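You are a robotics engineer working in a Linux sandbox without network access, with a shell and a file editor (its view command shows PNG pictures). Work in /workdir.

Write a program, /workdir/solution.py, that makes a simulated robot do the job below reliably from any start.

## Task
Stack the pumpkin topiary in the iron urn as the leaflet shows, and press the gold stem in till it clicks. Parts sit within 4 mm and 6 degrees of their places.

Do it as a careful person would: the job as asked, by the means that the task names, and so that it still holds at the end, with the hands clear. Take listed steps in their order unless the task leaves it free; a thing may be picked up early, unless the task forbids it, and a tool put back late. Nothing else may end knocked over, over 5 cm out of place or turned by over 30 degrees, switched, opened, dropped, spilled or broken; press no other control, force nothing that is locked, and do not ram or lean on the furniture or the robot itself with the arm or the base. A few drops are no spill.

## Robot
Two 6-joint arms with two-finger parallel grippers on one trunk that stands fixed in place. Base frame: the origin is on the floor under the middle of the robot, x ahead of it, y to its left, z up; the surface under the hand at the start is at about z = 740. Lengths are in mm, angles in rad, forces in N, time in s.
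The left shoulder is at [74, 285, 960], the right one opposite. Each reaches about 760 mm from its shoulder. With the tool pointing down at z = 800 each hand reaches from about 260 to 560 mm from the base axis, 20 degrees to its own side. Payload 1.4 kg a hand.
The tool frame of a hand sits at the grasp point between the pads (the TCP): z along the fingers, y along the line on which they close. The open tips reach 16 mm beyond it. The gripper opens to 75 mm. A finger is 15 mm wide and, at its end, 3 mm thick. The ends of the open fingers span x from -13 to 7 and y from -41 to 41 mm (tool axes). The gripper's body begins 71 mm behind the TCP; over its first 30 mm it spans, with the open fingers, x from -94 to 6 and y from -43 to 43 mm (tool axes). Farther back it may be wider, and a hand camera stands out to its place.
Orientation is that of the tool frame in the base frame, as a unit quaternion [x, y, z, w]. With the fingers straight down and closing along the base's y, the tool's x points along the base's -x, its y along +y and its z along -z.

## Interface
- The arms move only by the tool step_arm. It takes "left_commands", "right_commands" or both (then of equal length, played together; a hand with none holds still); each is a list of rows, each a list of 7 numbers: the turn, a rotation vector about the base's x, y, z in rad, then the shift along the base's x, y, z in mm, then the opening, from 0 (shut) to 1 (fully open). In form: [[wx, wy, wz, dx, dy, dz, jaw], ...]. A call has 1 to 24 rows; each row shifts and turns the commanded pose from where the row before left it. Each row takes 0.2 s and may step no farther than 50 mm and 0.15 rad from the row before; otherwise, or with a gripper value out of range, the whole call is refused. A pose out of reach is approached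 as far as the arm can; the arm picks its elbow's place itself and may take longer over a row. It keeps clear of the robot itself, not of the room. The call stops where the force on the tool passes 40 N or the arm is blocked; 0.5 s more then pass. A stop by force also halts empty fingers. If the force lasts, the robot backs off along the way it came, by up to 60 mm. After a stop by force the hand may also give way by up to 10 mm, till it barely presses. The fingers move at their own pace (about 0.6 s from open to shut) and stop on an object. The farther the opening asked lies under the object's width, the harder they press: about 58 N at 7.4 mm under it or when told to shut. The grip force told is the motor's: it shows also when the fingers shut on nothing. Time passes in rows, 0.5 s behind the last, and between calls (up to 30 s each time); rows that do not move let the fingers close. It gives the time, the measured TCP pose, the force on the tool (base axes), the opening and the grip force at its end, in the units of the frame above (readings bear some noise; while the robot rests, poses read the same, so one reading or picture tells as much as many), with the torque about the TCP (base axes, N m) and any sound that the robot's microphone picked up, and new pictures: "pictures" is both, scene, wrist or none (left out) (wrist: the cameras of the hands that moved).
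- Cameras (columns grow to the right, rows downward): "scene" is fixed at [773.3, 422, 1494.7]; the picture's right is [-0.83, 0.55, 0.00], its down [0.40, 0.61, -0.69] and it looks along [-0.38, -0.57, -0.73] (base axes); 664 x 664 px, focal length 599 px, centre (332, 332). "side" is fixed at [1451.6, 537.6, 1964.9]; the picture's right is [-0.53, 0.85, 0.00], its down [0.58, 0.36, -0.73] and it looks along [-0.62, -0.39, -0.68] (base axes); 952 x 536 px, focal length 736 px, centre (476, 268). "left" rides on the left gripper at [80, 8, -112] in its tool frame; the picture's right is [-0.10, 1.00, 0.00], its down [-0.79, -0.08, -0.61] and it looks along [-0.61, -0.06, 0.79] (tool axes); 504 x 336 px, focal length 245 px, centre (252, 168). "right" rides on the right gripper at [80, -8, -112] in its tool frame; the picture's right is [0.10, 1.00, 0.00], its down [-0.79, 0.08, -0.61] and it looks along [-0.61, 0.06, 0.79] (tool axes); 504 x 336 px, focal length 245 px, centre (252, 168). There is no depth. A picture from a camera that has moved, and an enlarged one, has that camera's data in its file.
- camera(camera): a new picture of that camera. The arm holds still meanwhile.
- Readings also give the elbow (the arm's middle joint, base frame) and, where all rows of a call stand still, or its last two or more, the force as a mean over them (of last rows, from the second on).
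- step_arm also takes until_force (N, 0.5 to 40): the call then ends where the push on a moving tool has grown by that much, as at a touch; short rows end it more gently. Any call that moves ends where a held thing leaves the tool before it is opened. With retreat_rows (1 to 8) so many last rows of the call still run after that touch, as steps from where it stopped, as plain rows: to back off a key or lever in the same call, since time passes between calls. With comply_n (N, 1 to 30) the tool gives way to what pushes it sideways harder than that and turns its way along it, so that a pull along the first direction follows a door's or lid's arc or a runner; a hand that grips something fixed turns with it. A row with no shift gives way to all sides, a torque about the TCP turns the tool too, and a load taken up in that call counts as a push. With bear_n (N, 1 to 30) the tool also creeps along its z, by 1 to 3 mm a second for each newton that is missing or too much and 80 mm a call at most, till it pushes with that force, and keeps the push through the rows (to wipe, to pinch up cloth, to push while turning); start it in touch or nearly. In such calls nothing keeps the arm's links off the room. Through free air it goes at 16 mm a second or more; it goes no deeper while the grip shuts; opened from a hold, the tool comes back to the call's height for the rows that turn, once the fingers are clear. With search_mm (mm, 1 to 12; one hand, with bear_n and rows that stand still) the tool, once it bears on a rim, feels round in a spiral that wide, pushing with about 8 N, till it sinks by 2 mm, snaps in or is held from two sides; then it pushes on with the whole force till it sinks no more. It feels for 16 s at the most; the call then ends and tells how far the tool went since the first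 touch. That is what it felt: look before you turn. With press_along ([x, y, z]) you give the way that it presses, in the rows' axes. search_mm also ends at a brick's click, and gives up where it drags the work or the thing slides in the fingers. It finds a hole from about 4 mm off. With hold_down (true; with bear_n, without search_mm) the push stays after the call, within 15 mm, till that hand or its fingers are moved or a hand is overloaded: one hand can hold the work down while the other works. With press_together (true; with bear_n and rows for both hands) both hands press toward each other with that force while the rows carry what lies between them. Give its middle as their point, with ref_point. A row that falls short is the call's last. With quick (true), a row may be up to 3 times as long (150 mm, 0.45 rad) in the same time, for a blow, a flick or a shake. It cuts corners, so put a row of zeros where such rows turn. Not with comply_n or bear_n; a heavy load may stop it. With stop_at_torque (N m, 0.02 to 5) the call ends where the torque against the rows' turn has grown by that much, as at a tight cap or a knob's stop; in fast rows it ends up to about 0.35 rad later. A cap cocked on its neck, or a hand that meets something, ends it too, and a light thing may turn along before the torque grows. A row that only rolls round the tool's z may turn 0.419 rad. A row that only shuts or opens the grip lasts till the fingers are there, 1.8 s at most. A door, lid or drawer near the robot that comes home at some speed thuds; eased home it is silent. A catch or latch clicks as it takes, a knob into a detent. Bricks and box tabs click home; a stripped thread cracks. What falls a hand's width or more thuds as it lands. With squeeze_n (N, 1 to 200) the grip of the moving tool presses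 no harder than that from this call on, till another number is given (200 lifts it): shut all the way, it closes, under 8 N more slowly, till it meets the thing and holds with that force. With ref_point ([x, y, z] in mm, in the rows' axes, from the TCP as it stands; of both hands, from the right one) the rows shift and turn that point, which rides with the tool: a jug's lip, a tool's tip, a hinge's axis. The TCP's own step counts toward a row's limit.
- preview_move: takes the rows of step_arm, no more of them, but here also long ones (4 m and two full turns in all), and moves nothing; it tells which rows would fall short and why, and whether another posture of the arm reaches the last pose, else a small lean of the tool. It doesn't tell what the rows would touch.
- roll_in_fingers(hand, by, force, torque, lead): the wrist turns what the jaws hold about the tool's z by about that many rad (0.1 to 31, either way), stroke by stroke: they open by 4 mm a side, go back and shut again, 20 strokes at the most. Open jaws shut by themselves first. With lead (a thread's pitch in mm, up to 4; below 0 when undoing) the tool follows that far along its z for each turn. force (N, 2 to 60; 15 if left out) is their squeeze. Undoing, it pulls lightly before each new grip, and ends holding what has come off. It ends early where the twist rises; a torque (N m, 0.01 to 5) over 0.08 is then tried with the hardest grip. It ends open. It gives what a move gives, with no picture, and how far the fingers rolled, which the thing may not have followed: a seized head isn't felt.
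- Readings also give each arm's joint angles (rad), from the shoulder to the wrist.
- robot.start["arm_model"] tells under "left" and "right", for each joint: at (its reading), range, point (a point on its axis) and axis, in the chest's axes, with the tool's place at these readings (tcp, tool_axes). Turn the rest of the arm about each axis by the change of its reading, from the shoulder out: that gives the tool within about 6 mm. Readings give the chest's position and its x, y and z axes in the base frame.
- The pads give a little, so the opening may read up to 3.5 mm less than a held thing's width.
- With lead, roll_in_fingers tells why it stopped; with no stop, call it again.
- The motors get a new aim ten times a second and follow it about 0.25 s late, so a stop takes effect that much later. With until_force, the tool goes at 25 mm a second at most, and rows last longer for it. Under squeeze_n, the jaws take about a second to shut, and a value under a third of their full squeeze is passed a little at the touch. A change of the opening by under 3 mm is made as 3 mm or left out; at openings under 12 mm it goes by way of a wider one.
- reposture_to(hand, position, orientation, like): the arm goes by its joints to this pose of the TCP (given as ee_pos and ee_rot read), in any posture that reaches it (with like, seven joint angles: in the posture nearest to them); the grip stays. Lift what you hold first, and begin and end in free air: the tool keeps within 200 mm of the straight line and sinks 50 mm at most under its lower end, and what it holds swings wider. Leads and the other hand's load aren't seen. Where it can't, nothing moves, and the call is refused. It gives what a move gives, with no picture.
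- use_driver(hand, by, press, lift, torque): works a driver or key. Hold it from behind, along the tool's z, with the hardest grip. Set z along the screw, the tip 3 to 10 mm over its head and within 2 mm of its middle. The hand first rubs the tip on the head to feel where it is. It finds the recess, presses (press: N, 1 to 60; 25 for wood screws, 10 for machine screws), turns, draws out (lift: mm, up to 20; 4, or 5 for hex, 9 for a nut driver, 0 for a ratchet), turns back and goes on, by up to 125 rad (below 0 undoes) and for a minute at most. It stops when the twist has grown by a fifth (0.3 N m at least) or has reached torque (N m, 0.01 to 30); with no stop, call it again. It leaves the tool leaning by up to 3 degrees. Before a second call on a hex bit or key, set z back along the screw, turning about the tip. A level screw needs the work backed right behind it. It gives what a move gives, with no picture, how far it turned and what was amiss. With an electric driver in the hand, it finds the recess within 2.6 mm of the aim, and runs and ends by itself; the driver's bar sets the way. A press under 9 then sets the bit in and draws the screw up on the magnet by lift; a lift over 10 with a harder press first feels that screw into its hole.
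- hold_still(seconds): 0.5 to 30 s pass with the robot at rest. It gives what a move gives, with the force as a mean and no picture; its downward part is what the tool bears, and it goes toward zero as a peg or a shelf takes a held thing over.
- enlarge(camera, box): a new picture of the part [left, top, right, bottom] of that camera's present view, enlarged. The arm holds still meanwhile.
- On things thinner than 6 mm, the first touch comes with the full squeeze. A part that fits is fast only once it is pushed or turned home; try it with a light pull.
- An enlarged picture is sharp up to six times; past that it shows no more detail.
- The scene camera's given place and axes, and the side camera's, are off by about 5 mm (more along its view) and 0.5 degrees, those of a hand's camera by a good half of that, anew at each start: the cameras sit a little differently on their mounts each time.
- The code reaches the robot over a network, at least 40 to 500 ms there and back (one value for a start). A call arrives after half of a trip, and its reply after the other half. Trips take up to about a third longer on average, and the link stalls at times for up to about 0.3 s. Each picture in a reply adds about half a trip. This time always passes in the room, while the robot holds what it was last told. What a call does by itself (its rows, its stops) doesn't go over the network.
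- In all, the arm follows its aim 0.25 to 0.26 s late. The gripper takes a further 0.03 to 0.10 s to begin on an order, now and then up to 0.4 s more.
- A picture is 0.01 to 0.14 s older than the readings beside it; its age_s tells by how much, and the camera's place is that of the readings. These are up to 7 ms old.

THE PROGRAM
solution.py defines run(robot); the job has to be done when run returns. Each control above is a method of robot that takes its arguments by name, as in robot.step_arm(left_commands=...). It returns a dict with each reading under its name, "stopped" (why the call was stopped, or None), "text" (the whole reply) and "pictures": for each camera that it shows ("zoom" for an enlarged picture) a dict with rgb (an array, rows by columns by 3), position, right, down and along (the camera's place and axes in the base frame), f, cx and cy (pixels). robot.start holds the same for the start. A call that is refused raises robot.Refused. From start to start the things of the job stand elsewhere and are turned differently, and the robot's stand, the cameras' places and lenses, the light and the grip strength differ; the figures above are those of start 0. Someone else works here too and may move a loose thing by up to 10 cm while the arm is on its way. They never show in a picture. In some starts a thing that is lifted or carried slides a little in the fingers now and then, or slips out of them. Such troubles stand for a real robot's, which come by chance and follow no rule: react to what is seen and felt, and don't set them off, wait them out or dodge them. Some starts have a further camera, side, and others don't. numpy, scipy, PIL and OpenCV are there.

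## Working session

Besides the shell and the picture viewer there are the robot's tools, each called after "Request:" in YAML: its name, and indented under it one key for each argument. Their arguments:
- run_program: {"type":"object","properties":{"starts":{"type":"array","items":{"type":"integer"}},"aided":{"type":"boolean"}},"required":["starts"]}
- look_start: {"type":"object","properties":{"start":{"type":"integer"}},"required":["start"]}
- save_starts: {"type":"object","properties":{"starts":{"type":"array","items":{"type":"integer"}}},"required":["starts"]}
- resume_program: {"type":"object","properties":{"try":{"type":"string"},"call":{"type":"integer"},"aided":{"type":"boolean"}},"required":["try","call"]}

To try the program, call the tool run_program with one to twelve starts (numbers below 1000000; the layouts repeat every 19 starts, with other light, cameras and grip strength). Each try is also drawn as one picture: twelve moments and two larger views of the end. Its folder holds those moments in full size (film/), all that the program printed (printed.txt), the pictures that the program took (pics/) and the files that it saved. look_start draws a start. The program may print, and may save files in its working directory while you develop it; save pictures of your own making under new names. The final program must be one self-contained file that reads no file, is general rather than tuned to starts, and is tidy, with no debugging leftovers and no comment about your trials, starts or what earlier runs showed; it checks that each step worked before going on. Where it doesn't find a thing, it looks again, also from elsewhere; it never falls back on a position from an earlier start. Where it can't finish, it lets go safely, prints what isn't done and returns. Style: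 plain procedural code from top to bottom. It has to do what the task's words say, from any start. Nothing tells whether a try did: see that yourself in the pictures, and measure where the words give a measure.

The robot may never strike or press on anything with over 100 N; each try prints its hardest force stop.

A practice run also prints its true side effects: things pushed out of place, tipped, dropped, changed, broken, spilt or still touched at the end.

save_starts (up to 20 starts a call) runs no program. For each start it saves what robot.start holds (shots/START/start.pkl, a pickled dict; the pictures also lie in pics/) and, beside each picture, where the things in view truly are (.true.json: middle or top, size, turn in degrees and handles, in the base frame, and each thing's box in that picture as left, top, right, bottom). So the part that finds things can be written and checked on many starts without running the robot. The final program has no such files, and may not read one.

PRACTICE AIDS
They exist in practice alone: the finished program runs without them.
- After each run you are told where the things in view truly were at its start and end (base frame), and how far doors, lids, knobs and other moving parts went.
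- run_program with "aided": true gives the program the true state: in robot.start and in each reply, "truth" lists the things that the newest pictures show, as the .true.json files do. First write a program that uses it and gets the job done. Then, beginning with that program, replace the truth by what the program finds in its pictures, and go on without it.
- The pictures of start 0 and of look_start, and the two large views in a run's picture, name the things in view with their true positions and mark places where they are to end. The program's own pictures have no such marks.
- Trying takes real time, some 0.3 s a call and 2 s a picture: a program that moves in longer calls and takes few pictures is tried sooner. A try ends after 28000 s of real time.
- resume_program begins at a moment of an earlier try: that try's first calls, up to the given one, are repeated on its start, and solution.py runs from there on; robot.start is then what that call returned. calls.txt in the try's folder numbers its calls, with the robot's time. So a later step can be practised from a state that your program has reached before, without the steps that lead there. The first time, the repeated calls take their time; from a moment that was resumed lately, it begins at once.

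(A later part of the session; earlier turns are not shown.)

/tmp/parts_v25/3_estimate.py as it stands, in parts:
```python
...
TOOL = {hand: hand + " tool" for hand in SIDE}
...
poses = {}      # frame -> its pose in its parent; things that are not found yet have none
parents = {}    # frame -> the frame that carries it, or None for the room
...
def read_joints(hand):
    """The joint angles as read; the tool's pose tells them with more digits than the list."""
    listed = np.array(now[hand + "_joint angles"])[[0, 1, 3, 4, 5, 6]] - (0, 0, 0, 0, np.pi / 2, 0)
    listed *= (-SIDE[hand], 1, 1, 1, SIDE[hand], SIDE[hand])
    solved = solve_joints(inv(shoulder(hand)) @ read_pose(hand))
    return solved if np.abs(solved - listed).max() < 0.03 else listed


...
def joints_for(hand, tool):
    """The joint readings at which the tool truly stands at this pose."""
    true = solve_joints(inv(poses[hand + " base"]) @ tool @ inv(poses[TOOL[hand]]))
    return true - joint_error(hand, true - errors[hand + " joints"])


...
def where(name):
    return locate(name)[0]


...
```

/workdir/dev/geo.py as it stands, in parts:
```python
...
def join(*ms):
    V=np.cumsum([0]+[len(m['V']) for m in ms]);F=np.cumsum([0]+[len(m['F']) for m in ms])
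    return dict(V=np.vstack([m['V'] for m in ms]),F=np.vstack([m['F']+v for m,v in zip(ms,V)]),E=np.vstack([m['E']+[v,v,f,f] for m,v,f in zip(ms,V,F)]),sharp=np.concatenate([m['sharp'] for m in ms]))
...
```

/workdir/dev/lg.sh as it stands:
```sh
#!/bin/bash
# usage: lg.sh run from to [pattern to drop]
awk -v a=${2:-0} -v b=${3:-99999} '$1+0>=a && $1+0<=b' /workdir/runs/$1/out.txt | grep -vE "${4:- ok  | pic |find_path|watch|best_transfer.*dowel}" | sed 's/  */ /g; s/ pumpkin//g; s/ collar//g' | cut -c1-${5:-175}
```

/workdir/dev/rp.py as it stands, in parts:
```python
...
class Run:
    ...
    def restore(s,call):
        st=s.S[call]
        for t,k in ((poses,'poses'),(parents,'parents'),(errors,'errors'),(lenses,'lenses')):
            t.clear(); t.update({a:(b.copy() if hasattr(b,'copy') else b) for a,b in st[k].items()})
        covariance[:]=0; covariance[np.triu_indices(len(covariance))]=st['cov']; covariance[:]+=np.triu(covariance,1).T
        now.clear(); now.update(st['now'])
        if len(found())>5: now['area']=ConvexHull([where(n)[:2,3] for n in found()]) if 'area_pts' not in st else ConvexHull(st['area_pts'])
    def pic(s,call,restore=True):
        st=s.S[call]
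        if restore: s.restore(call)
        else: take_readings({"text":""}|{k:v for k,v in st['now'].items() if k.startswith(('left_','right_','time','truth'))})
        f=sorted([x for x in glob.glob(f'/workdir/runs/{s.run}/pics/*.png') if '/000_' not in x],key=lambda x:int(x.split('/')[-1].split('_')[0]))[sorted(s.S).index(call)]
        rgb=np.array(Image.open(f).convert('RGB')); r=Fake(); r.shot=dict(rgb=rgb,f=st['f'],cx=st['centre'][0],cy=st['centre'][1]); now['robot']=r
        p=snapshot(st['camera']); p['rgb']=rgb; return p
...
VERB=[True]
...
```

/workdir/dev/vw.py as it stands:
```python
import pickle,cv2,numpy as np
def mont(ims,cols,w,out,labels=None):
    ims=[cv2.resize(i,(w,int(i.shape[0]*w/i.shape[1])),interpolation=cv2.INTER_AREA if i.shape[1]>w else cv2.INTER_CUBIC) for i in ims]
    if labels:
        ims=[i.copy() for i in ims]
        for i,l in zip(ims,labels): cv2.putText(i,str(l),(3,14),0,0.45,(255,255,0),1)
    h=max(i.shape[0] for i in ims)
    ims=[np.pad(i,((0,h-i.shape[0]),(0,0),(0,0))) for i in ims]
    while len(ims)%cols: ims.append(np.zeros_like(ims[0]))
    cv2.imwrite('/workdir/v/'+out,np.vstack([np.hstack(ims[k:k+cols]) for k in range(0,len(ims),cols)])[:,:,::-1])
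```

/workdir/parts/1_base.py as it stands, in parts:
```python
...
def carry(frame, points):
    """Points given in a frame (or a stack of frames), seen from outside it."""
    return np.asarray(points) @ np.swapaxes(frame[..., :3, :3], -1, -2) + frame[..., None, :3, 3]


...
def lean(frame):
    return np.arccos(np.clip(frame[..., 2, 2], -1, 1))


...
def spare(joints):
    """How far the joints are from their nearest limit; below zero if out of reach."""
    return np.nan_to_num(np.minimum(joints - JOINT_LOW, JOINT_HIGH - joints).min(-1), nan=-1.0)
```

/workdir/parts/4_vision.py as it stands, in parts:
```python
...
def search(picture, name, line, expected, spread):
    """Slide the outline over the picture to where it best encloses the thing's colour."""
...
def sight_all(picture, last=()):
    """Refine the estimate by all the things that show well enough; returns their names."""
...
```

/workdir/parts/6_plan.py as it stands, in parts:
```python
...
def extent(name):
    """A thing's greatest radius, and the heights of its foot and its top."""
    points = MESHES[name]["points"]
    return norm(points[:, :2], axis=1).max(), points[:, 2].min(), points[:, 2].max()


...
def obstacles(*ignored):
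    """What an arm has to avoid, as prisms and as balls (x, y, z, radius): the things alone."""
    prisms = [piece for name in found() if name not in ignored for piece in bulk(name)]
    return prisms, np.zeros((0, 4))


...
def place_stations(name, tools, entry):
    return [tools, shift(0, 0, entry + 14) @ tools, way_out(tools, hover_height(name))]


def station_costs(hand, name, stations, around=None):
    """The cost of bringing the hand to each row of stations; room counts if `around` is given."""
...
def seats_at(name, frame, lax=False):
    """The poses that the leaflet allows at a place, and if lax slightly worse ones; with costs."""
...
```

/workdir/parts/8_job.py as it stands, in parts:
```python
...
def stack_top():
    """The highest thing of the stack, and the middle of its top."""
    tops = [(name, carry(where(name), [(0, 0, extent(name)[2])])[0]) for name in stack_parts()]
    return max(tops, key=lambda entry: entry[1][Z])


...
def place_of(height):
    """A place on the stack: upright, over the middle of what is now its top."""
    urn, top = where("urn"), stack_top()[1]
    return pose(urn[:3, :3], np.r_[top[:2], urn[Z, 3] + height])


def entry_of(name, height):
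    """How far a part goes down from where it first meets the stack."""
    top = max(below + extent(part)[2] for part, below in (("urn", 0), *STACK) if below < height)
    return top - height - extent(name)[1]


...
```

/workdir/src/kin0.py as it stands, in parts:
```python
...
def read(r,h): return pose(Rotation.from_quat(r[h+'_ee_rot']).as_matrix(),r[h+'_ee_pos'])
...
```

Request:
run_program:
  starts: [190,191,192,193,194,195,196,197,198,199,200,201]

```text
start 190: the program ran to its end; ended at 587 s after 482 calls; force stops 0; side effects: none; picture: runs/034_start190/film.png
truly, at the start (base frame, mm): iron topiary urn middle [346.0, -91.0, 789.0], turned -66.0 degrees; dowel middle [236.0, -150.0, 769.0], turned -126.0 degrees; red leaf collar middle [522.0, 20.0, 747.0], turned -96.0 degrees; large orange stacking pumpkin middle [398.0, -390.0, 766.0], turned -157.0 degrees; dowel middle [203.0, -195.0, 769.0], turned -126.0 degrees; yellow leaf collar middle [667.0, -90.0, 747.0], turned -159.0 degrees; medium white stacking pumpkin middle [419.0, -184.0, 763.0], turned 116.0 degrees; dowel middle [171.0, -239.0, 769.0], turned -126.0 degrees; brown leaf collar middle [538.0, -263.0, 747.0], turned 68.0 degrees; small green stacking pumpkin middle [254.0, -403.0, 760.0], turned 153.0 degrees; gold stem middle [348.0, -291.0, 748.0], turned 70.0 degrees; dowel holder middle [203.0, -195.0, 751.0], turned -126.0 degrees; stem rest middle [163.0, -417.0, 748.0], turned -135.0 degrees; topiary leaflet middle [748.0, -323.0, 873.0], turned -132.0 degrees
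truly, at the end (base frame, mm): iron topiary urn middle [346.0, -91.0, 789.0], turned -66.0 degrees; dowel middle [345.0, -90.0, 969.0], turned -149.0 degrees; red leaf collar middle [346.0, -91.0, 845.0], turned -96.0 degrees; large orange stacking pumpkin middle [347.0, -91.0, 878.0], turned -117.0 degrees; dowel middle [346.0, -91.0, 844.0], turned -123.0 degrees; yellow leaf collar middle [346.0, -91.0, 911.0], turned -156.0 degrees; medium white stacking pumpkin middle [346.0, -90.0, 941.0], turned 134.0 degrees; dowel middle [346.0, -90.0, 910.0], turned -173.0 degrees; brown leaf collar middle [346.0, -90.0, 971.0], turned 87.0 degrees; small green stacking pumpkin middle [345.0, -91.0, 998.0], turned -117.0 degrees; gold stem middle [344.0, -92.0, 1031.0], turned -150.0 degrees; dowel holder middle [232.0, -194.0, 751.0], turned -126.0 degrees; stem rest middle [163.0, -417.0, 748.0], turned -135.0 degrees
The topiary is stacked and the stem has clicked in.

start 191: the program ran to its end; ended at 663 s after 520 calls; force stops 0; side effects: none; picture: runs/034_start191/film.png
truly, at the start (base frame, mm): iron topiary urn middle [424.0, 82.0, 789.0], turned 126.0 degrees; dowel middle [396.0, -149.0, 769.0], turned -75.0 degrees; red leaf collar middle [657.0, 87.0, 747.0], turned 108.0 degrees; large orange stacking pumpkin middle [610.0, -151.0, 766.0], turned -115.0 degrees; dowel middle [410.0, -202.0, 769.0], turned -75.0 degrees; yellow leaf collar middle [559.0, 431.0, 747.0], turned 139.0 degrees; medium white stacking pumpkin middle [543.0, 71.0, 763.0], turned -81.0 degrees; dowel middle [424.0, -256.0, 769.0], turned -75.0 degrees; brown leaf collar middle [476.0, 242.0, 747.0], turned 49.0 degrees; small green stacking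 pumpkin middle [502.0, -91.0, 760.0], turned 175.0 degrees; gold stem middle [565.0, -29.0, 748.0], turned 161.0 degrees; dowel holder middle [410.0, -202.0, 751.0], turned -75.0 degrees; stem rest middle [510.0, -280.0, 748.0], turned -90.0 degrees
truly, at the end (base frame, mm): iron topiary urn middle [424.0, 82.0, 789.0], turned 126.0 degrees; dowel middle [424.0, 83.0, 969.0], turned -80.0 degrees; red leaf collar middle [424.0, 83.0, 845.0], turned 98.0 degrees; large orange stacking pumpkin middle [425.0, 83.0, 878.0], turned -104.0 degrees; dowel middle [424.0, 83.0, 844.0], turned -65.0 degrees; yellow leaf collar middle [425.0, 83.0, 911.0], turned 97.0 degrees; medium white stacking pumpkin middle [425.0, 84.0, 941.0], turned -69.0 degrees; dowel middle [425.0, 84.0, 910.0], turned -63.0 degrees; brown leaf collar middle [425.0, 83.0, 971.0], turned 38.0 degrees; small green stacking pumpkin middle [424.0, 83.0, 998.0], turned -178.0 degrees; gold stem middle [422.0, 81.0, 1031.0], turned -137.0 degrees; dowel holder middle [408.0, -203.0, 751.0], turned -76.0 degrees; stem rest middle [510.0, -280.0, 748.0], turned -90.0 degrees
The topiary is stacked and the stem has clicked in.

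start 192: the program ran to its end; ended at 682 s after 510 calls; force stops 0; side effects: none; picture: runs/034_start192/film.png
truly, at the start (base frame, mm): iron topiary urn middle [406.0, 93.0, 789.0], turned 145.0 degrees; dowel middle [423.0, -77.0, 769.0], turned -96.0 degrees; red leaf collar middle [427.0, 260.0, 747.0], turned -177.0 degrees; large orange stacking pumpkin middle [587.0, -74.0, 766.0], turned -82.0 degrees; dowel middle [417.0, -132.0, 769.0], turned -96.0 degrees; yellow leaf collar middle [577.0, 507.0, 747.0], turned 90.0 degrees; medium white stacking pumpkin middle [497.0, -148.0, 763.0], turned 91.0 degrees; dowel middle [412.0, -186.0, 769.0], turned -96.0 degrees; brown leaf collar middle [577.0, 371.0, 747.0], turned -55.0 degrees; small green stacking pumpkin middle [638.0, -161.0, 760.0], turned -108.0 degrees; gold stem middle [455.0, -299.0, 748.0], turned -163.0 degrees; stem rest middle [510.0, -230.0, 748.0], turned -90.0 degrees; dowel holder middle [417.0, -132.0, 751.0], turned -96.0 degrees
truly, at the end (base frame, mm): iron topiary urn middle [406.0, 93.0, 789.0], turned 145.0 degrees; red leaf collar middle [406.0, 92.0, 845.0], turned 146.0 degrees; large orange stacking pumpkin middle [407.0, 93.0, 878.0], turned -69.0 degrees; dowel middle [406.0, 93.0, 843.0], turned -91.0 degrees; yellow leaf collar middle [406.0, 93.0, 911.0], turned 86.0 degrees; medium white stacking pumpkin middle [407.0, 93.0, 941.0], turned 108.0 degrees; dowel middle [407.0, 93.0, 909.0], turned -83.0 degrees; brown leaf collar middle [407.0, 93.0, 971.0], turned -94.0 degrees; small green stacking pumpkin middle [406.0, 93.0, 998.0], turned -104.0 degrees; gold stem middle [404.0, 94.0, 1031.0], turned 159.0 degrees; dowel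 holder middle [416.0, -131.0, 751.0], turned -97.0 degrees; stem rest middle [510.0, -230.0, 748.0], turned -90.0 degrees
The topiary is stacked and the stem has clicked in.

start 193: the program ran to its end; ended at 775 s after 663 calls; force stops 0; side effects: none; picture: runs/034_start193/film.png
truly, at the start (base frame, mm): iron topiary urn middle [632.0, 3.0, 789.0], turned -2.0 degrees; dowel middle [394.0, -146.0, 769.0], turned -90.0 degrees; red leaf collar middle [453.0, 37.0, 747.0], turned -3.0 degrees; large orange stacking pumpkin middle [497.0, -224.0, 766.0], turned -82.0 degrees; dowel middle [394.0, -201.0, 769.0], turned -90.0 degrees; yellow leaf collar middle [580.0, 405.0, 747.0], turned 34.0 degrees; medium white stacking pumpkin middle [448.0, -67.0, 763.0], turned -167.0 degrees; dowel middle [394.0, -256.0, 769.0], turned -90.0 degrees; brown leaf collar middle [541.0, 243.0, 747.0], turned 15.0 degrees; small green stacking pumpkin middle [530.0, -93.0, 760.0], turned -4.0 degrees; gold stem middle [609.0, -240.0, 748.0], turned 162.0 degrees; dowel holder middle [394.0, -201.0, 751.0], turned -90.0 degrees; stem rest middle [510.0, -330.0, 748.0], turned -90.0 degrees
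truly, at the end (base frame, mm): iron topiary urn middle [632.0, 3.0, 789.0], turned -2.0 degrees; dowel middle [631.0, 2.0, 969.0], turned -58.0 degrees; red leaf collar middle [632.0, 4.0, 845.0], turned -3.0 degrees; large orange stacking pumpkin middle [632.0, 4.0, 878.0], turned -71.0 degrees; dowel middle [632.0, 3.0, 844.0], turned -81.0 degrees; yellow leaf collar middle [632.0, 3.0, 911.0], turned -3.0 degrees; medium white stacking pumpkin middle [631.0, 2.0, 941.0], turned 178.0 degrees; dowel middle [632.0, 3.0, 910.0], turned -81.0 degrees; brown leaf collar middle [631.0, 2.0, 971.0], turned -2.0 degrees; small green stacking pumpkin middle [631.0, 2.0, 998.0], turned 32.0 degrees; gold stem middle [629.0, 2.0, 1031.0], turned 176.0 degrees; dowel holder middle [391.0, -201.0, 751.0], turned -90.0 degrees; stem rest middle [510.0, -330.0, 748.0], turned -90.0 degrees
The topiary is stacked and the stem has clicked in.

start 194: the program ran to its end; ended at 814 s after 539 calls; force stops 0; side effects: none; picture: runs/034_start194/film.png
truly, at the start (base frame, mm): iron topiary urn middle [317.0, 115.0, 789.0], turned 155.0 degrees; dowel middle [333.0, -25.0, 769.0], turned -81.0 degrees; red leaf collar middle [354.0, 313.0, 747.0], turned 44.0 degrees; large orange stacking pumpkin middle [482.0, -148.0, 766.0], turned -75.0 degrees; dowel middle [342.0, -80.0, 769.0], turned -81.0 degrees; yellow leaf collar middle [538.0, 411.0, 747.0], turned -66.0 degrees; medium white stacking pumpkin middle [549.0, 104.0, 763.0], turned -57.0 degrees; dowel middle [350.0, -134.0, 769.0], turned -81.0 degrees; brown leaf collar middle [532.0, 256.0, 747.0], turned -49.0 degrees; small green stacking pumpkin middle [287.0, -214.0, 760.0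], turned 114.0 degrees; gold stem middle [609.0, -50.0, 748.0], turned 20.0 degrees; dowel holder middle [342.0, -80.0, 751.0], turned -81.0 degrees; stem rest middle [410.0, -230.0, 748.0], turned -90.0 degrees
truly, at the end (base frame, mm): iron topiary urn middle [317.0, 115.0, 789.0], turned 155.0 degrees; dowel middle [317.0, 115.0, 969.0], turned -74.0 degrees; red leaf collar middle [317.0, 115.0, 845.0], turned 5.0 degrees; large orange stacking pumpkin middle [317.0, 116.0, 878.0], turned -75.0 degrees; dowel middle [317.0, 115.0, 844.0], turned -75.0 degrees; yellow leaf collar middle [317.0, 115.0, 911.0], turned -114.0 degrees; medium white stacking pumpkin middle [316.0, 115.0, 941.0], turned -96.0 degrees; dowel middle [317.0, 115.0, 910.0], turned -82.0 degrees; brown leaf collar middle [317.0, 115.0, 971.0], turned -54.0 degrees; small green stacking pumpkin middle [317.0, 115.0, 998.0], turned 138.0 degrees; gold stem middle [318.0, 118.0, 1031.0], turned 72.0 degrees; dowel holder middle [341.0, -78.0, 751.0], turned -81.0 degrees
The topiary is stacked and the stem has clicked in.

start 195: the program ran to its end; ended at 620 s after 517 calls; force stops 0; side effects: none; picture: runs/034_start195/film.png
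truly, at the start (base frame, mm): iron topiary urn middle [334.0, 111.0, 789.0], turned -118.0 degrees; dowel middle [386.0, -92.0, 769.0], turned -92.0 degrees; red leaf collar middle [384.0, 423.0, 747.0], turned -91.0 degrees; large orange stacking pumpkin middle [508.0, -202.0, 766.0], turned -90.0 degrees; dowel middle [384.0, -147.0, 769.0], turned -92.0 degrees; yellow leaf collar middle [560.0, 423.0, 747.0], turned -47.0 degrees; medium white stacking pumpkin middle [374.0, -20.0, 763.0], turned -83.0 degrees; dowel middle [382.0, -202.0, 769.0], turned -92.0 degrees; brown leaf collar middle [539.0, 237.0, 747.0], turned 178.0 degrees; small green stacking pumpkin middle [565.0, 80.0, 760.0], turned -156.0 degrees; gold stem middle [489.0, -28.0, 748.0], turned 87.0 degrees; stem rest middle [410.0, -280.0, 748.0], turned -90.0 degrees; dowel holder middle [384.0, -147.0, 751.0], turned -92.0 degrees
truly, at the end (base frame, mm): iron topiary urn middle [334.0, 111.0, 789.0], turned -118.0 degrees; dowel middle [334.0, 112.0, 969.0], turned -98.0 degrees; red leaf collar middle [335.0, 111.0, 845.0], turned -118.0 degrees; large orange stacking pumpkin middle [334.0, 112.0, 878.0], turned -80.0 degrees; dowel middle [334.0, 112.0, 844.0], turned -83.0 degrees; yellow leaf collar middle [335.0, 113.0, 911.0], turned -58.0 degrees; medium white stacking pumpkin middle [334.0, 112.0, 941.0], turned -82.0 degrees; brown leaf collar middle [335.0, 111.0, 971.0], turned -178.0 degrees; small green stacking pumpkin middle [334.0, 112.0, 998.0], turned -153.0 degrees; gold stem middle [335.0, 114.0, 1031.0], turned 69.0 degrees; dowel holder middle [383.0, -147.0, 751.0], turned -93.0 degrees; stem rest middle [410.0, -280.0, 748.0], turned -90.0 degrees
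The topiary is stacked and the stem has clicked in.

start 196: the program ran to its end; ended at 749 s after 553 calls; force stops 0; side effects: none; picture: runs/034_start196/film.png
truly, at the start (base frame, mm): iron topiary urn middle [437.0, 42.0, 789.0], turned 82.0 degrees; dowel middle [350.0, -82.0, 769.0], turned -88.0 degrees; red leaf collar middle [324.0, 215.0, 747.0], turned -118.0 degrees; large orange stacking pumpkin middle [537.0, -166.0, 766.0], turned -73.0 degrees; dowel middle [351.0, -137.0, 769.0], turned -88.0 degrees; yellow leaf collar middle [417.0, 473.0, 747.0], turned -19.0 degrees; medium white stacking pumpkin middle [321.0, -275.0, 763.0], turned 113.0 degrees; dowel middle [353.0, -192.0, 769.0], turned -88.0 degrees; brown leaf collar middle [481.0, 275.0, 747.0], turned -177.0 degrees; small green stacking pumpkin middle [438.0, -124.0, 760.0], turned -33.0 degrees; gold stem middle [612.0, -70.0, 748.0], turned 33.0 degrees; dowel holder middle [351.0, -137.0, 751.0], turned -88.0 degrees; stem rest middle [410.0, -280.0, 748.0], turned -90.0 degrees
truly, at the end (base frame, mm): iron topiary urn middle [437.0, 42.0, 789.0], turned 82.0 degrees; dowel middle [438.0, 43.0, 969.0], turned -81.0 degrees; red leaf collar middle [437.0, 43.0, 845.0], turned -98.0 degrees; large orange stacking pumpkin middle [438.0, 43.0, 878.0], turned -59.0 degrees; dowel middle [437.0, 43.0, 844.0], turned -78.0 degrees; yellow leaf collar middle [437.0, 43.0, 911.0], turned -38.0 degrees; medium white stacking pumpkin middle [438.0, 43.0, 941.0], turned 117.0 degrees; dowel middle [438.0, 43.0, 909.0], turned -78.0 degrees; brown leaf collar middle [438.0, 44.0, 971.0], turned 143.0 degrees; small green stacking pumpkin middle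 [437.0, 44.0, 998.0], turned -25.0 degrees; gold stem middle [437.0, 46.0, 1031.0], turned 90.0 degrees; dowel holder middle [350.0, -137.0, 751.0], turned -88.0 degrees; stem rest middle [410.0, -280.0, 748.0], turned -90.0 degrees
The topiary is stacked and the stem has clicked in.

start 197: the program ran to its end; ended at 851 s after 545 calls; force stops 0; side effects: none; picture: runs/034_start197/film.png
truly, at the start (base frame, mm): iron topiary urn middle [469.0, 87.0, 789.0], turned 150.0 degrees; dowel middle [390.0, -115.0, 769.0], turned -73.0 degrees; red leaf collar middle [593.0, 408.0, 747.0], turned 56.0 degrees; large orange stacking pumpkin middle [577.0, -284.0, 766.0], turned -99.0 degrees; dowel middle [406.0, -168.0, 769.0], turned -73.0 degrees; yellow leaf collar middle [392.0, 431.0, 747.0], turned 160.0 degrees; medium white stacking pumpkin middle [326.0, 18.0, 763.0], turned -53.0 degrees; dowel middle [422.0, -220.0, 769.0], turned -73.0 degrees; brown leaf collar middle [386.0, 285.0, 747.0], turned -35.0 degrees; small green stacking pumpkin middle [269.0, -91.0, 760.0], turned -11.0 degrees; gold stem middle [563.0, -77.0, 748.0], turned 5.0 degrees; stem rest middle [410.0, -330.0, 748.0], turned -90.0 degrees; dowel holder middle [406.0, -168.0, 751.0], turned -73.0 degrees
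truly, at the end (base frame, mm): iron topiary urn middle [469.0, 87.0, 789.0], turned 150.0 degrees; dowel middle [468.0, 88.0, 969.0], turned -65.0 degrees; red leaf collar middle [468.0, 88.0, 845.0], turned 30.0 degrees; large orange stacking pumpkin middle [469.0, 88.0, 878.0], turned -65.0 degrees; dowel middle [469.0, 87.0, 844.0], turned -76.0 degrees; yellow leaf collar middle [469.0, 87.0, 911.0], turned 149.0 degrees; medium white stacking pumpkin middle [469.0, 88.0, 941.0], turned -29.0 degrees; brown leaf collar middle [468.0, 88.0, 971.0], turned -30.0 degrees; small green stacking pumpkin middle [468.0, 89.0, 998.0], turned 7.0 degrees; gold stem middle [466.0, 90.0, 1031.0], turned 154.0 degrees; dowel holder middle [402.0, -167.0, 751.0], turned -74.0 degrees; stem rest middle [410.0, -330.0, 748.0], turned -90.0 degrees
The topiary is stacked and the stem has clicked in.

start 198: the program ran to its end; ended at 629 s after 502 calls; force stops 0; side effects: none; picture: runs/034_start198/film.png
truly, at the start (base frame, mm): iron topiary urn middle [352.0, 31.0, 789.0], turned 104.0 degrees; dowel middle [324.0, -91.0, 769.0], turned -80.0 degrees; red leaf collar middle [389.0, 205.0, 747.0], turned 67.0 degrees; large orange stacking pumpkin middle [619.0, -150.0, 766.0], turned -87.0 degrees; dowel middle [334.0, -145.0, 769.0], turned -80.0 degrees; yellow leaf collar middle [359.0, 467.0, 747.0], turned 40.0 degrees; medium white stacking pumpkin middle [580.0, 88.0, 763.0], turned -176.0 degrees; dowel middle [344.0, -199.0, 769.0], turned -80.0 degrees; brown leaf collar middle [572.0, 295.0, 747.0], turned -98.0 degrees; small green stacking pumpkin middle [531.0, 18.0, 760.0], turned 4.0 degrees; gold stem middle [272.0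, -117.0, 748.0], turned 88.0 degrees; dowel holder middle [334.0, -145.0, 751.0], turned -80.0 degrees; stem rest middle [410.0, -230.0, 748.0], turned -90.0 degrees
truly, at the end (base frame, mm): iron topiary urn middle [352.0, 31.0, 789.0], turned 104.0 degrees; dowel middle [352.0, 30.0, 969.0], turned -86.0 degrees; red leaf collar middle [352.0, 31.0, 845.0], turned 73.0 degrees; large orange stacking pumpkin middle [352.0, 32.0, 878.0], turned -91.0 degrees; dowel middle [352.0, 31.0, 844.0], turned -87.0 degrees; yellow leaf collar middle [352.0, 31.0, 911.0], turned 14.0 degrees; medium white stacking pumpkin middle [353.0, 30.0, 941.0], turned -165.0 degrees; dowel middle [352.0, 31.0, 910.0], turned -64.0 degrees; brown leaf collar middle [351.0, 30.0, 971.0], turned -106.0 degrees; small green stacking pumpkin middle [352.0, 31.0, 998.0], turned 14.0 degrees; gold stem middle [350.0, 30.0, 1031.0], turned -152.0 degrees; dowel holder middle [331.0, -146.0, 751.0], turned -79.0 degrees; stem rest middle [410.0, -230.0, 748.0], turned -90.0 degrees
The topiary is stacked and the stem has clicked in.

start 199: the program ran to its end; ended at 787 s after 559 calls; force stops 0; side effects: none; picture: runs/034_start199/film.png
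truly, at the start (base frame, mm): iron topiary urn middle [377.0, 9.0, 789.0], turned 78.0 degrees; dowel middle [270.0, -110.0, 769.0], turned -115.0 degrees; red leaf collar middle [281.0, 331.0, 747.0], turned -37.0 degrees; large orange stacking pumpkin middle [369.0, -195.0, 766.0], turned -113.0 degrees; dowel middle [246.0, -160.0, 769.0], turned -115.0 degrees; yellow leaf collar middle [509.0, 358.0, 747.0], turned 150.0 degrees; medium white stacking pumpkin middle [537.0, 87.0, 763.0], turned -20.0 degrees; dowel middle [222.0, -210.0, 769.0], turned -115.0 degrees; brown leaf collar middle [267.0, 150.0, 747.0], turned 157.0 degrees; small green stacking pumpkin middle [409.0, 201.0, 760.0], turned -155.0 degrees; gold stem middle [491.0, -59.0, 748.0], turned 167.0 degrees; stem rest middle [360.0, -280.0, 748.0], turned -90.0 degrees; dowel holder middle [246.0, -160.0, 751.0], turned -115.0 degrees; topiary leaflet middle [725.0, 93.0, 873.0], turned -85.0 degrees
truly, at the end (base frame, mm): iron topiary urn middle [377.0, 9.0, 789.0], turned 78.0 degrees; dowel middle [377.0, 11.0, 969.0], turned -114.0 degrees; red leaf collar middle [376.0, 9.0, 845.0], turned -72.0 degrees; large orange stacking pumpkin middle [377.0, 10.0, 878.0], turned -117.0 degrees; dowel middle [377.0, 9.0, 844.0], turned -110.0 degrees; yellow leaf collar middle [377.0, 11.0, 911.0], turned 108.0 degrees; medium white stacking pumpkin middle [377.0, 10.0, 941.0], turned -11.0 degrees; dowel middle [377.0, 10.0, 909.0], turned -59.0 degrees; brown leaf collar middle [377.0, 11.0, 971.0], turned 168.0 degrees; small green stacking pumpkin middle [376.0, 11.0, 998.0], turned -154.0 degrees; gold stem middle [374.0, 12.0, 1031.0], turned 173.0 degrees; dowel holder middle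 [245.0, -159.0, 751.0], turned -116.0 degrees; stem rest middle [360.0, -280.0, 748.0], turned -90.0 degrees
The topiary is stacked and the stem has clicked in.

start 200: the program ran to its end; ended at 689 s after 565 calls; force stops 0; side effects: none; picture: runs/034_start200/film.png
truly, at the start (base frame, mm): iron topiary urn middle [570.0, 2.0, 789.0], turned -84.0 degrees; dowel middle [328.0, -206.0, 769.0], turned -74.0 degrees; red leaf collar middle [374.0, 153.0, 747.0], turned -178.0 degrees; large orange stacking pumpkin middle [455.0, -180.0, 766.0], turned -121.0 degrees; dowel middle [343.0, -259.0, 769.0], turned -74.0 degrees; yellow leaf collar middle [651.0, 356.0, 747.0], turned 74.0 degrees; medium white stacking pumpkin middle [413.0, -47.0, 763.0], turned 72.0 degrees; dowel middle [358.0, -312.0, 769.0], turned -74.0 degrees; brown leaf collar middle [365.0, 348.0, 747.0], turned 146.0 degrees; small green stacking pumpkin middle [605.0, -255.0, 760.0], turned -102.0 degrees; gold stem middle [616.0, -162.0, 748.0], turned 170.0 degrees; dowel holder middle [343.0, -259.0, 751.0], turned -74.0 degrees; stem rest middle [460.0, -330.0, 748.0], turned -90.0 degrees
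truly, at the end (base frame, mm): iron topiary urn middle [570.0, 2.0, 789.0], turned -84.0 degrees; dowel middle [569.0, 2.0, 969.0], turned -47.0 degrees; red leaf collar middle [570.0, 2.0, 845.0], turned 156.0 degrees; large orange stacking pumpkin middle [570.0, 3.0, 878.0], turned -119.0 degrees; dowel middle [570.0, 3.0, 844.0], turned -57.0 degrees; yellow leaf collar middle [570.0, 3.0, 911.0], turned 37.0 degrees; medium white stacking pumpkin middle [570.0, 2.0, 941.0], turned 98.0 degrees; dowel middle [570.0, 3.0, 910.0], turned -24.0 degrees; brown leaf collar middle [569.0, 2.0, 971.0], turned 155.0 degrees; small green stacking pumpkin middle [569.0, 1.0, 998.0], turned -80.0 degrees; gold stem middle [568.0, 4.0, 1031.0], turned 104.0 degrees; dowel holder middle [342.0, -258.0, 751.0], turned -74.0 degrees; stem rest middle [460.0, -330.0, 748.0], turned -90.0 degrees
The topiary is stacked and the stem has clicked in.

start 201: the program ran to its end; ended at 824 s after 540 calls; force stops 0; side effects: none; picture: runs/034_start201/film.png
truly, at the start (base frame, mm): iron topiary urn middle [467.0, 272.0, 789.0], turned 143.0 degrees; dowel middle [318.0, -38.0, 769.0], turned -82.0 degrees; red leaf collar middle [367.0, 118.0, 747.0], turned 179.0 degrees; large orange stacking pumpkin middle [535.0, -238.0, 766.0], turned -92.0 degrees; dowel middle [325.0, -93.0, 769.0], turned -82.0 degrees; yellow leaf collar middle [499.0, 449.0, 747.0], turned 134.0 degrees; medium white stacking pumpkin middle [507.0, -129.0, 763.0], turned -59.0 degrees; dowel middle [332.0, -147.0, 769.0], turned -82.0 degrees; brown leaf collar middle [546.0, 55.0, 747.0], turned 118.0 degrees; small green stacking pumpkin middle [418.0, -207.0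, 760.0], turned 146.0 degrees; gold stem middle [672.0, -234.0, 748.0], turned -137.0 degrees; stem rest middle [460.0, -280.0, 748.0], turned -90.0 degrees; dowel holder middle [325.0, -93.0, 751.0], turned -82.0 degrees
truly, at the end (base frame, mm): iron topiary urn middle [467.0, 272.0, 789.0], turned 143.0 degrees; dowel middle [467.0, 272.0, 969.0], turned -77.0 degrees; red leaf collar middle [467.0, 271.0, 845.0], turned -158.0 degrees; large orange stacking pumpkin middle [467.0, 272.0, 878.0], turned -34.0 degrees; dowel middle [467.0, 272.0, 843.0], turned -75.0 degrees; yellow leaf collar middle [467.0, 273.0, 911.0], turned 144.0 degrees; medium white stacking pumpkin middle [467.0, 272.0, 941.0], turned -36.0 degrees; dowel middle [467.0, 273.0, 909.0], turned -72.0 degrees; brown leaf collar middle [467.0, 273.0, 971.0], turned 142.0 degrees; small green stacking pumpkin middle [466.0, 272.0, 998.0], turned -178.0 degrees; gold stem middle [464.0, 273.0, 1031.0], turned 151.0 degrees; dowel holder middle [323.0, -91.0, 751.0], turned -82.0 degrees; stem rest middle [460.0, -280.0, 748.0], turned -90.0 degrees
The topiary is stacked and the stem has clicked in.
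```

```bash
cd /workdir; python dev/sum.py 034 600; ls runs/034_start190 runs/034_start190/film; cat shots/0/*scene*.true.json 2>/dev/null | head -c 2500; ls shots/0
```

```text
start190 |mid |red |ora |sec |yel |whi |thi |bro |gre |gol misfit0.73@574
start191 |mid |red find_again@96 pick!96 |ora |sec |yel |whi |thi |bro |gre |gol lay_down@578 misfit0.65@661
start192 |mid |red |ora |sec |yel |whi |thi |bro |gre |gol misfit0.75@664
start193 |mid |red |ora |sec |yel |whi |thi |bro |gre line!529 line!529 line!529 line!529 line!529 insert!529 put_aside@529 lay_down@532 line!574 line!574 line!574 line!574 line!574 insert!574 put_aside@574 lay_down@578 |gol lay_down@680 misfit0.63@774
start194 |mid |red |ora |sec |yel |whi |thi |bro |gre |gol lay_down@691
start195 |mid |red |ora |sec |yel |whi |thi |bro |gre |gol lay_down@532
start196 |mid again@106 |red |ora |sec |yel |whi |thi |bro |gre |gol lay_down@624 misfit0.73@746 misfit0.62@746
start197 |mid |red |ora |sec |yel |whi |thi |bro |gre |gol misfit0.65@846 misfit0.64@846
start198 |mid |red |ora |sec |yel |whi |thi |bro |gre |gol
start199 |mid |red |ora <thud@180> line!186 lost@186 insert!186 put_aside@186 lost@190 find_again@197 |sec |yel |whi |thi |bro |gre |gol lay_down@666 misfit0.65@784 misfit0.65@784
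start200 |mid |red |ora |sec |yel |whi |thi |bro |gre |gol lay_down@571 misfit0.89@675
start201 |mid |red |ora |sec |yel |whi |thi |bro |gre |gol lay_down@672 pick!723
runs/034_start190:
calls.txt
film
film.png
out.txt
pics
printed.txt
solution.py
states.pkl

runs/034_start190/film:
00_0s.png
01_22s.png
02_53s.png
03_76s.png
04_100s.png
05_144s.png
06_180s.png
07_249s.png
08_313s.png
09_386s.png
10_531s.png
11_587s.png
pics
start.pkl
```

View /workdir/runs/034_start190/film.png

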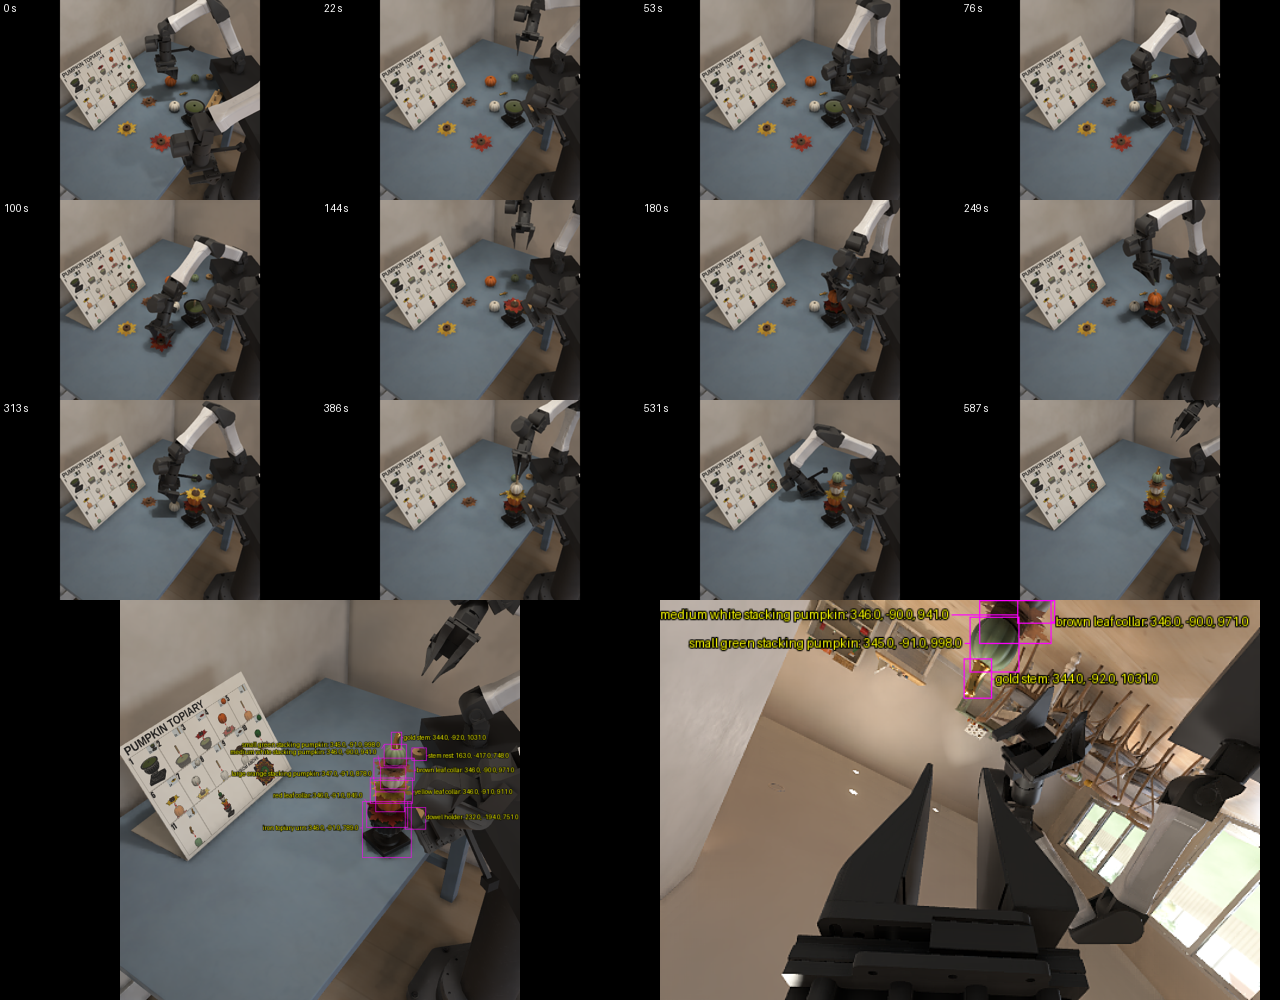

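```bash
cd /workdir && dev/lg.sh 034_start193 500 660 " ok  | pic |find_path|watch|travel| step| NO " 170 | head -70; grep errors runs/034_start193/out.txt | cut -c1-400
```

```text
 503.3 - reach left P[524.9 -89.6 817.3]/126/149 4 = True miss [ 0.9 1. 0.9 -0.3 -0.3 0.3] 
 504.7 - reach left P[524.9 -89.6 790.8]/126/149 2 = True miss [ 0. 1.5 -1.4 -0.2 -0.1 0.1] 
 509.4 - reach left P[524.9 -89.6 764.3]/126/149 = True miss [ 0.3 0.3 0.6 -0.2 -0.2 0. ] 
 511.3 - set_jaw left 0 = None tcp [524.9 -90.1 764.1] F [-0.4, 0.8, 0.1] open 44.2 
 515.2 - reach left P[524.9 -90.1 817.1]/126/149 3 = True miss [ 0.2 -1. 2.2 -0.1 -0.1 -0.1] 
 515.2 < pick = True 
 515.2 > insert left green 238
 515.2 > line_up left green 238
 523.1 - reach left P[ 627.8 6. 1030.8]/127/151 2 = True miss [ 0. -0.5 -0.4 -0.1 0.1 -0.1] 
 523.1 - cross_check left green third dowel = broc:1 grep:2 thid:2 whip:1 
 525.2 - reach left P[ 629.5 7.9 1028.6]/125/150 2 = True miss [ 1.5 0.3 0.3 0. -0. -0.2] 
 525.2 - cross_check left green third dowel = broc:1 grep:2 thid:2 whip:1 
 529.3 - reach left P[ 626.4 8.3 1026.6]/125/-175 2 = True miss [ 0.7 0.6 0.8 -0.3 0. -0.1] 
 529.3 - cross_check left green third dowel = broc:1 grep:2 thid:2 whip:1 
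 529.3 < line_up = None [2.2s]
 529.3 > line_up left green 238
 529.3 < line_up = None 
 529.3 > line_up left green 238
 529.3 < line_up = None 
 529.3 > line_up left green 238
 529.3 < line_up = None 
 529.3 > line_up left green 238
 529.3 < line_up = None 
 529.3 < insert = False [2.9s]
 529.3 > put_aside left
 532.2 > lay_down left green P[507.2 23. 740. ]/0/9 0
 540.2 - reach left P[504.5 24.3 771.6]/126/146 2 = True miss [ 0.5 1. 0.1 -0.2 -0.1 0.3] 
 540.2 > lower left green P[507.2 23. 740. ]/0/9 -9
 541.4 < lower = None off [-1.4 -0.7 0.8 -0. -0.3 -0.2] 
 542.9 - set_jaw left 64.80 = None tcp [503.5 24.8 764.5] F [0.9, 0.3, -0.2] open 65.3 
 545.1 - reach left P[482.5 39.7 814.9]/126/146 3 = True miss [-0.3 0. 1.8 0.1 0.1 -0.2] 
 545.1 < lay_down = True 
 545.1 < put_aside = None 
 548.7 - best_transfer green (arr(10, 4, 4), arr(10,)) 14.50 = (1.28, left, P[-1.7 3.3 24.3]/126/117, None) 
 548.7 > pick left green P[-1.7 3.3 24.3]/126/117
 548.7 - set_jaw left 64.80 = None tcp [ 458.4 189.5 1018.2] F [0.6, 0.0, 0.6] open 65.3 
 554.1 - reach left P[503.9 24.2 817.4]/126/113 4 = True miss [ 0.9 1.8 0.5 -0.1 0. -0.3] 
 555.4 - reach left P[503.9 24.2 790.9]/126/113 2 = True miss [-0.6 0.4 -1.3 -0.1 -0.4 -0.1] 
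 560.9 - reach left P[504.6 24.6 764.4]/126/112 = True miss [ 0.6 0.8 -0.6 -0.1 -0.2 0.2] 
 562.9 - set_jaw left 0 = None tcp [504.9 23.8 765.5] F [-0.3, -0.6, -0.1] open 44.2 
 566.8 - reach left P[504.9 23.8 818.5]/126/112 3 = True miss [ 0.7 -0.3 1. -0.1 -0.1 0.1] 
 566.8 < pick = True 
 566.8 > insert left green 238
 566.8 > line_up left green 238
 574.7 - reach left P[ 628.5 5. 1032.1]/126/151 2 = True miss [-0.4 0.3 0.5 -0.1 -0.3 -0.2] 
 574.7 - cross_check left green third dowel = grep:3 whip:2 thid:2 broc:1 
 574.7 < line_up = None 
 574.7 > line_up left green 238
 574.7 < line_up = None 
 574.7 > line_up left green 238
 574.7 < line_up = None 
 574.7 > line_up left green 238
 574.7 < line_up = None 
 574.7 > line_up left green 238
 574.7 < line_up = None 
 574.7 < insert = False [2.4s]
 574.7 > put_aside left
 578.1 > lay_down left green P[533. 34.1 740. ]/0/29 0
 586.9 - reach left P[531.4 35.4 772.7]/127/133 2 = True miss [ 0.4 0.3 0.3 0.1 -0.1 0.1] 
 586.9 > lower left green P[533. 34.1 740. ]/0/29 -9
 587.8 < lower = None off [-1. 0.5 0.8 0.1 0.3 0. ] 
 589.4 - set_jaw left 64.80 = None tcp [531.7 35.1 767. ] F [-0.4, -0.4, -0.4] open 64.9 
 591.5 - reach left P[516.1 55.3 817.8]/127/133 3 = True miss [-0.7 0.5 3.5 0.1 0.1 -0.1] 
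 591.5 < lay_down = True 
 591.5 < put_aside = None 
 595.4 - best_transfer green (arr(10, 4, 4), arr(10,)) 14.50 = (1.35, left, P[ 0.6 3.7 24.3]/126/81, None) 
 595.4 > pick left green P[ 0.6 3.7 24.3]/126/81
 595.4 - set_jaw left 64.80 = None tcp [ 475.5 181.1 1003.1] F [0.9, -0.8, 0.2] open 64.9 
 600.5 - reach left P[528.7 34.4 817.4]/126/122 4 = True miss [ 0.8 -0.1 4. 0.2 -0.9 0.1] 
 602.6 - reach left P[528.7 34.4 790.9]/126/122 2 = True miss [ 0.3 0.6 -0.4 -0. 0. 0.1] 
 774.2  errors {'left joints': array([-0.4, -0. ,  0.5,  2.4,  2.2,  4.5]), 'left sag': array([ 0. ,  0.5, -0. ,  1.4, -0. ,  0. ]), 'right joints': array([-0.5,  0.3,  0.5,  0.3,  2.7, -0.8]), 'right sag': array([0. , 0.3, 0.2, 0.7, 0.3, 0. ])} cpu 55.692058727
```

```bash
cd /workdir && grep -E "^ *(529.3|574.7) .*pic" runs/034_start193/out.txt; cat > /tmp/t.py <<'E'
exec(open('/workdir/dev/rp.py').read()); VERB[0]=None
import re
R=Run('034_start193')
for t in ('525.2','529.3','574.7'):
    cs=[int(l.split()[2]) for l in open('/workdir/runs/034_start193/out.txt') if l.split()[:2]==[t,'pic']]
    p=R.pic(cs[-1]); name='green pumpkin'; sight_all(p,[name,'third dowel']); hand='left'; height=238
    base,entry=stack_top()[0],entry_of(name,height)
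    frames,pen=seats_at(name,place_of(height),lax=True)
    tools=frames@inv(poses[name])
    st=place_stations(name,tools,entry)
    J=[joints_for(hand,s) for s in st]
    sp=np.array([spare(j) for j in J])
    c0=station_costs(hand,name,st); c1=station_costs(hand,name,st,obstacles(name,base))
    print(t,'now',read_joints(hand),'closing',abs(tools[:,Z,Y]).min(),abs(tools[:,Z,Y]).max(),np.isfinite(c0).sum(),np.isfinite(c1).sum(), 'lean',np.degrees(lean(where(name))))
    for i in np.argsort(-sp.min(0))[:4]: print('  ',i,pen[i],sp[:,i],J[1][i],J[2][i],c0[i],c1[i],abs(tools[i,Z,Y]).round(2))
E
python /tmp/t.py
```

```text
 529.3        pic 466 left [64, 0, 418, 236]
 529.3        pic 467 right [188, 62, 299, 136]
 574.7        pic 496 left [68, 0, 428, 240]
 574.7        pic 497 right [185, 63, 298, 138]
 574.7        pic 498 scene [194, 133, 305, 243]
525.2 now [-0.43  0.87  0.63  0.63 -0.22 -0.12] closing 0.0559004110192873 0.16497183078020394 3 3 lean 4.219420626595589
   22 2 [0.37 0.14 0.31] [-0.53  0.91  0.56  0.71  0.28  0.3 ] [-0.55  0.76  0.73  0.68  0.29  0.32] 0.5592192735346129 0.5592192735346129 0.11
   21 2 [0.37 0.14 0.31] [-0.52  0.9   0.56  0.71  0.24  0.33] [-0.54  0.76  0.73  0.69  0.26  0.34] 0.558240249786106 0.558240249786106 0.15
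   13 2 [0.32 0.04 0.26] [-0.39  0.96  0.46  0.74 -0.35 -0.15] [-0.37  0.79  0.68  0.69 -0.36 -0.16] 0.9620218001726345 0.9620218001726345 0.12
   14 2 [0.3  0.   0.24] [-0.4   0.98  0.42  0.77 -0.31 -0.17] [-0.39  0.8   0.66  0.71 -0.33 -0.18] inf inf 0.08
529.3 now [-0.53  0.9   0.57  0.7   0.28  0.3 ] closing 0.006064891714732872 0.11485882570024031 0 0 lean 5.753862124152242
   0 0 [-1. -1. -1.] [nan nan nan nan nan nan] [nan nan nan nan nan nan] inf inf 0.06
   1 0 [-1. -1. -1.] [nan nan nan nan nan nan] [nan nan nan nan nan nan] inf inf 0.06
   2 0 [-1. -1. -1.] [nan nan nan nan nan nan] [nan nan nan nan nan nan] inf inf 0.06
   3 0 [-1. -1. -1.] [nan nan nan nan nan nan] [nan nan nan nan nan nan] inf inf 0.06
574.7 now [-0.47  0.94  0.48  0.73 -0.06 -0.08] closing 7.823076997657083e-05 0.09735397049440624 0 0 lean 7.093894597268275
   0 0 [-1. -1. -1.] [nan nan nan nan nan nan] [nan nan nan nan nan nan] inf inf 0.04
   1 0 [-1. -1. -1.] [nan nan nan nan nan nan] [nan nan nan nan nan nan] inf inf 0.04
   2 0 [-1. -1. -1.] [nan nan nan nan nan nan] [nan nan nan nan nan nan] inf inf 0.04
   3 0 [-1. -1. -1.] [nan nan nan nan nan nan] [nan nan nan nan nan nan] inf inf 0.04
```

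```bash
cd /workdir && cat > dev/tilt.py <<'E'
exec(open('/workdir/dev/rp.py').read()); VERB[0]=None
import re
for run in sorted(glob.glob('/workdir/runs/034*'))+sorted(glob.glob('/workdir/runs/020*')):
    run=run.split('/')[-1]; R=Run(run); o=[]
    L=open(f'/workdir/runs/{run}/out.txt').read().split('\n')
    g=None
    for i,l in enumerate(L):
        m=re.search(r'> pick (\w+) (\w+ pumpkin) P\[(.*)\]/(\d+)/',l)
        if m: g=(m[1],m[2],int(m[4])); last=None
        m=re.search(r' pic (\d+) ',l)
        if m: last=int(m[1])
        if '< line_up' in l and g and last:
            R.restore(last)
            if parents.get(g[1])==TOOL[g[0]]:
                P=poses[g[1]]; z=P[:3,2]  # pumpkin axis in tool
                slope=np.degrees(np.arctan2(z[0],-z[2]))
                c=carry(P,[(0,0,extent(g[1])[2]/2)])[0]
                o.append('%s %d>%.0f c%s'%(g[1][0],180-g[2],slope,c[[0,2]].round(0).astype(int)))
            g=None
    print(run[4:],' | '.join(o))
E
python dev/tilt.py
```

```text
start190 o 30>-32 c[1 5] | w 12>-13 c[-1  7] | g 24>-25 c[0 6]
start191 o 30>-31 c[-2  5] | w 28>-24 c[1 7] | g 36>-38 c[0 6]
start192 o 30>-31 c[3 8] | w 36>-37 c[2 5] | g 42>-45 c[2 6]
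start193 o 48>-50 c[-1  6] | w 54>-53 c[1 5] | g 54>-51 c[0 5] | g 54>-53 c[3 4] | g 54>-53 c[2 5]
start194 o 30>-33 c[0 7] | w 30>-29 c[0 5] | g 30>-32 c[2 6]
start195 o 30>-31 c[1 6] | w 18>-18 c[0 4] | g 30>-31 c[1 5]
start196 o 30>-32 c[0 5] | w 30>-31 c[0 5] | g 36>-38 c[1 5]
start197 o 36>-38 c[-1  5] | w 30>-32 c[2 6] | g 30>-32 c[2 6]
start198 o 30>-32 c[-1  6] | w 30>-31 c[1 6] | g 30>-31 c[0 5]
start199 o 24>-24 c[1 5] | o 36>-39 c[0 6] | w 30>-31 c[2 7] | g 30>-32 c[1 5]
start200 o 42>-45 c[0 5] | w 42>-43 c[-2  6] | g 48>-48 c[0 6]
start201 o 61>-59 c[1 6] | w 42>-44 c[2 6] | g 42>-44 c[0 6]
start57 o 30>-31 c[-2  6] | w 12>-13 c[0 5] | g 24>-24 c[0 5]
start58 o 30>-32 c[1 5] | w 28>-25 c[0 6] | g 42>-43 c[0 6]
start60 o 48>-48 c[-1  6] | w 48>-47 c[1 5] | g 54>-53 c[1 6]
start61 o 24>-24 c[0 8] | w 30>-32 c[0 5] | g 30>-33 c[0 6]
start63 o 30>-32 c[0 6] | w 30>-32 c[0 6] | g 36>-39 c[-1  5]
start66 o 24>-25 c[1 6] | w 30>-31 c[0 6] | g 30>-31 c[-1  5]
start67 o 42>-44 c[0 5] | w 42>-42 c[1 5] | g 48>-50 c[1 6]
start68 o 61>-58 c[1 6] | w 42>-43 c[1 6] | g 42>-43 c[2 6]
start71 o 24>-25 c[1 7] | w 30>-32 c[0 7] | g 30>-30 c[1 8]
start72 o 61>-59 c[1 5] | w 48>-48 c[1 6] | g 48>-49 c[1 6]
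start73 o 48>-46 c[-1  6] | w 36>-37 c[2 6] | g 42>-43 c[1 8]
start74 o 42>-45 c[-1  6] | w 42>-42 c[-2  6] | g 48>-48 c[0 6]
```

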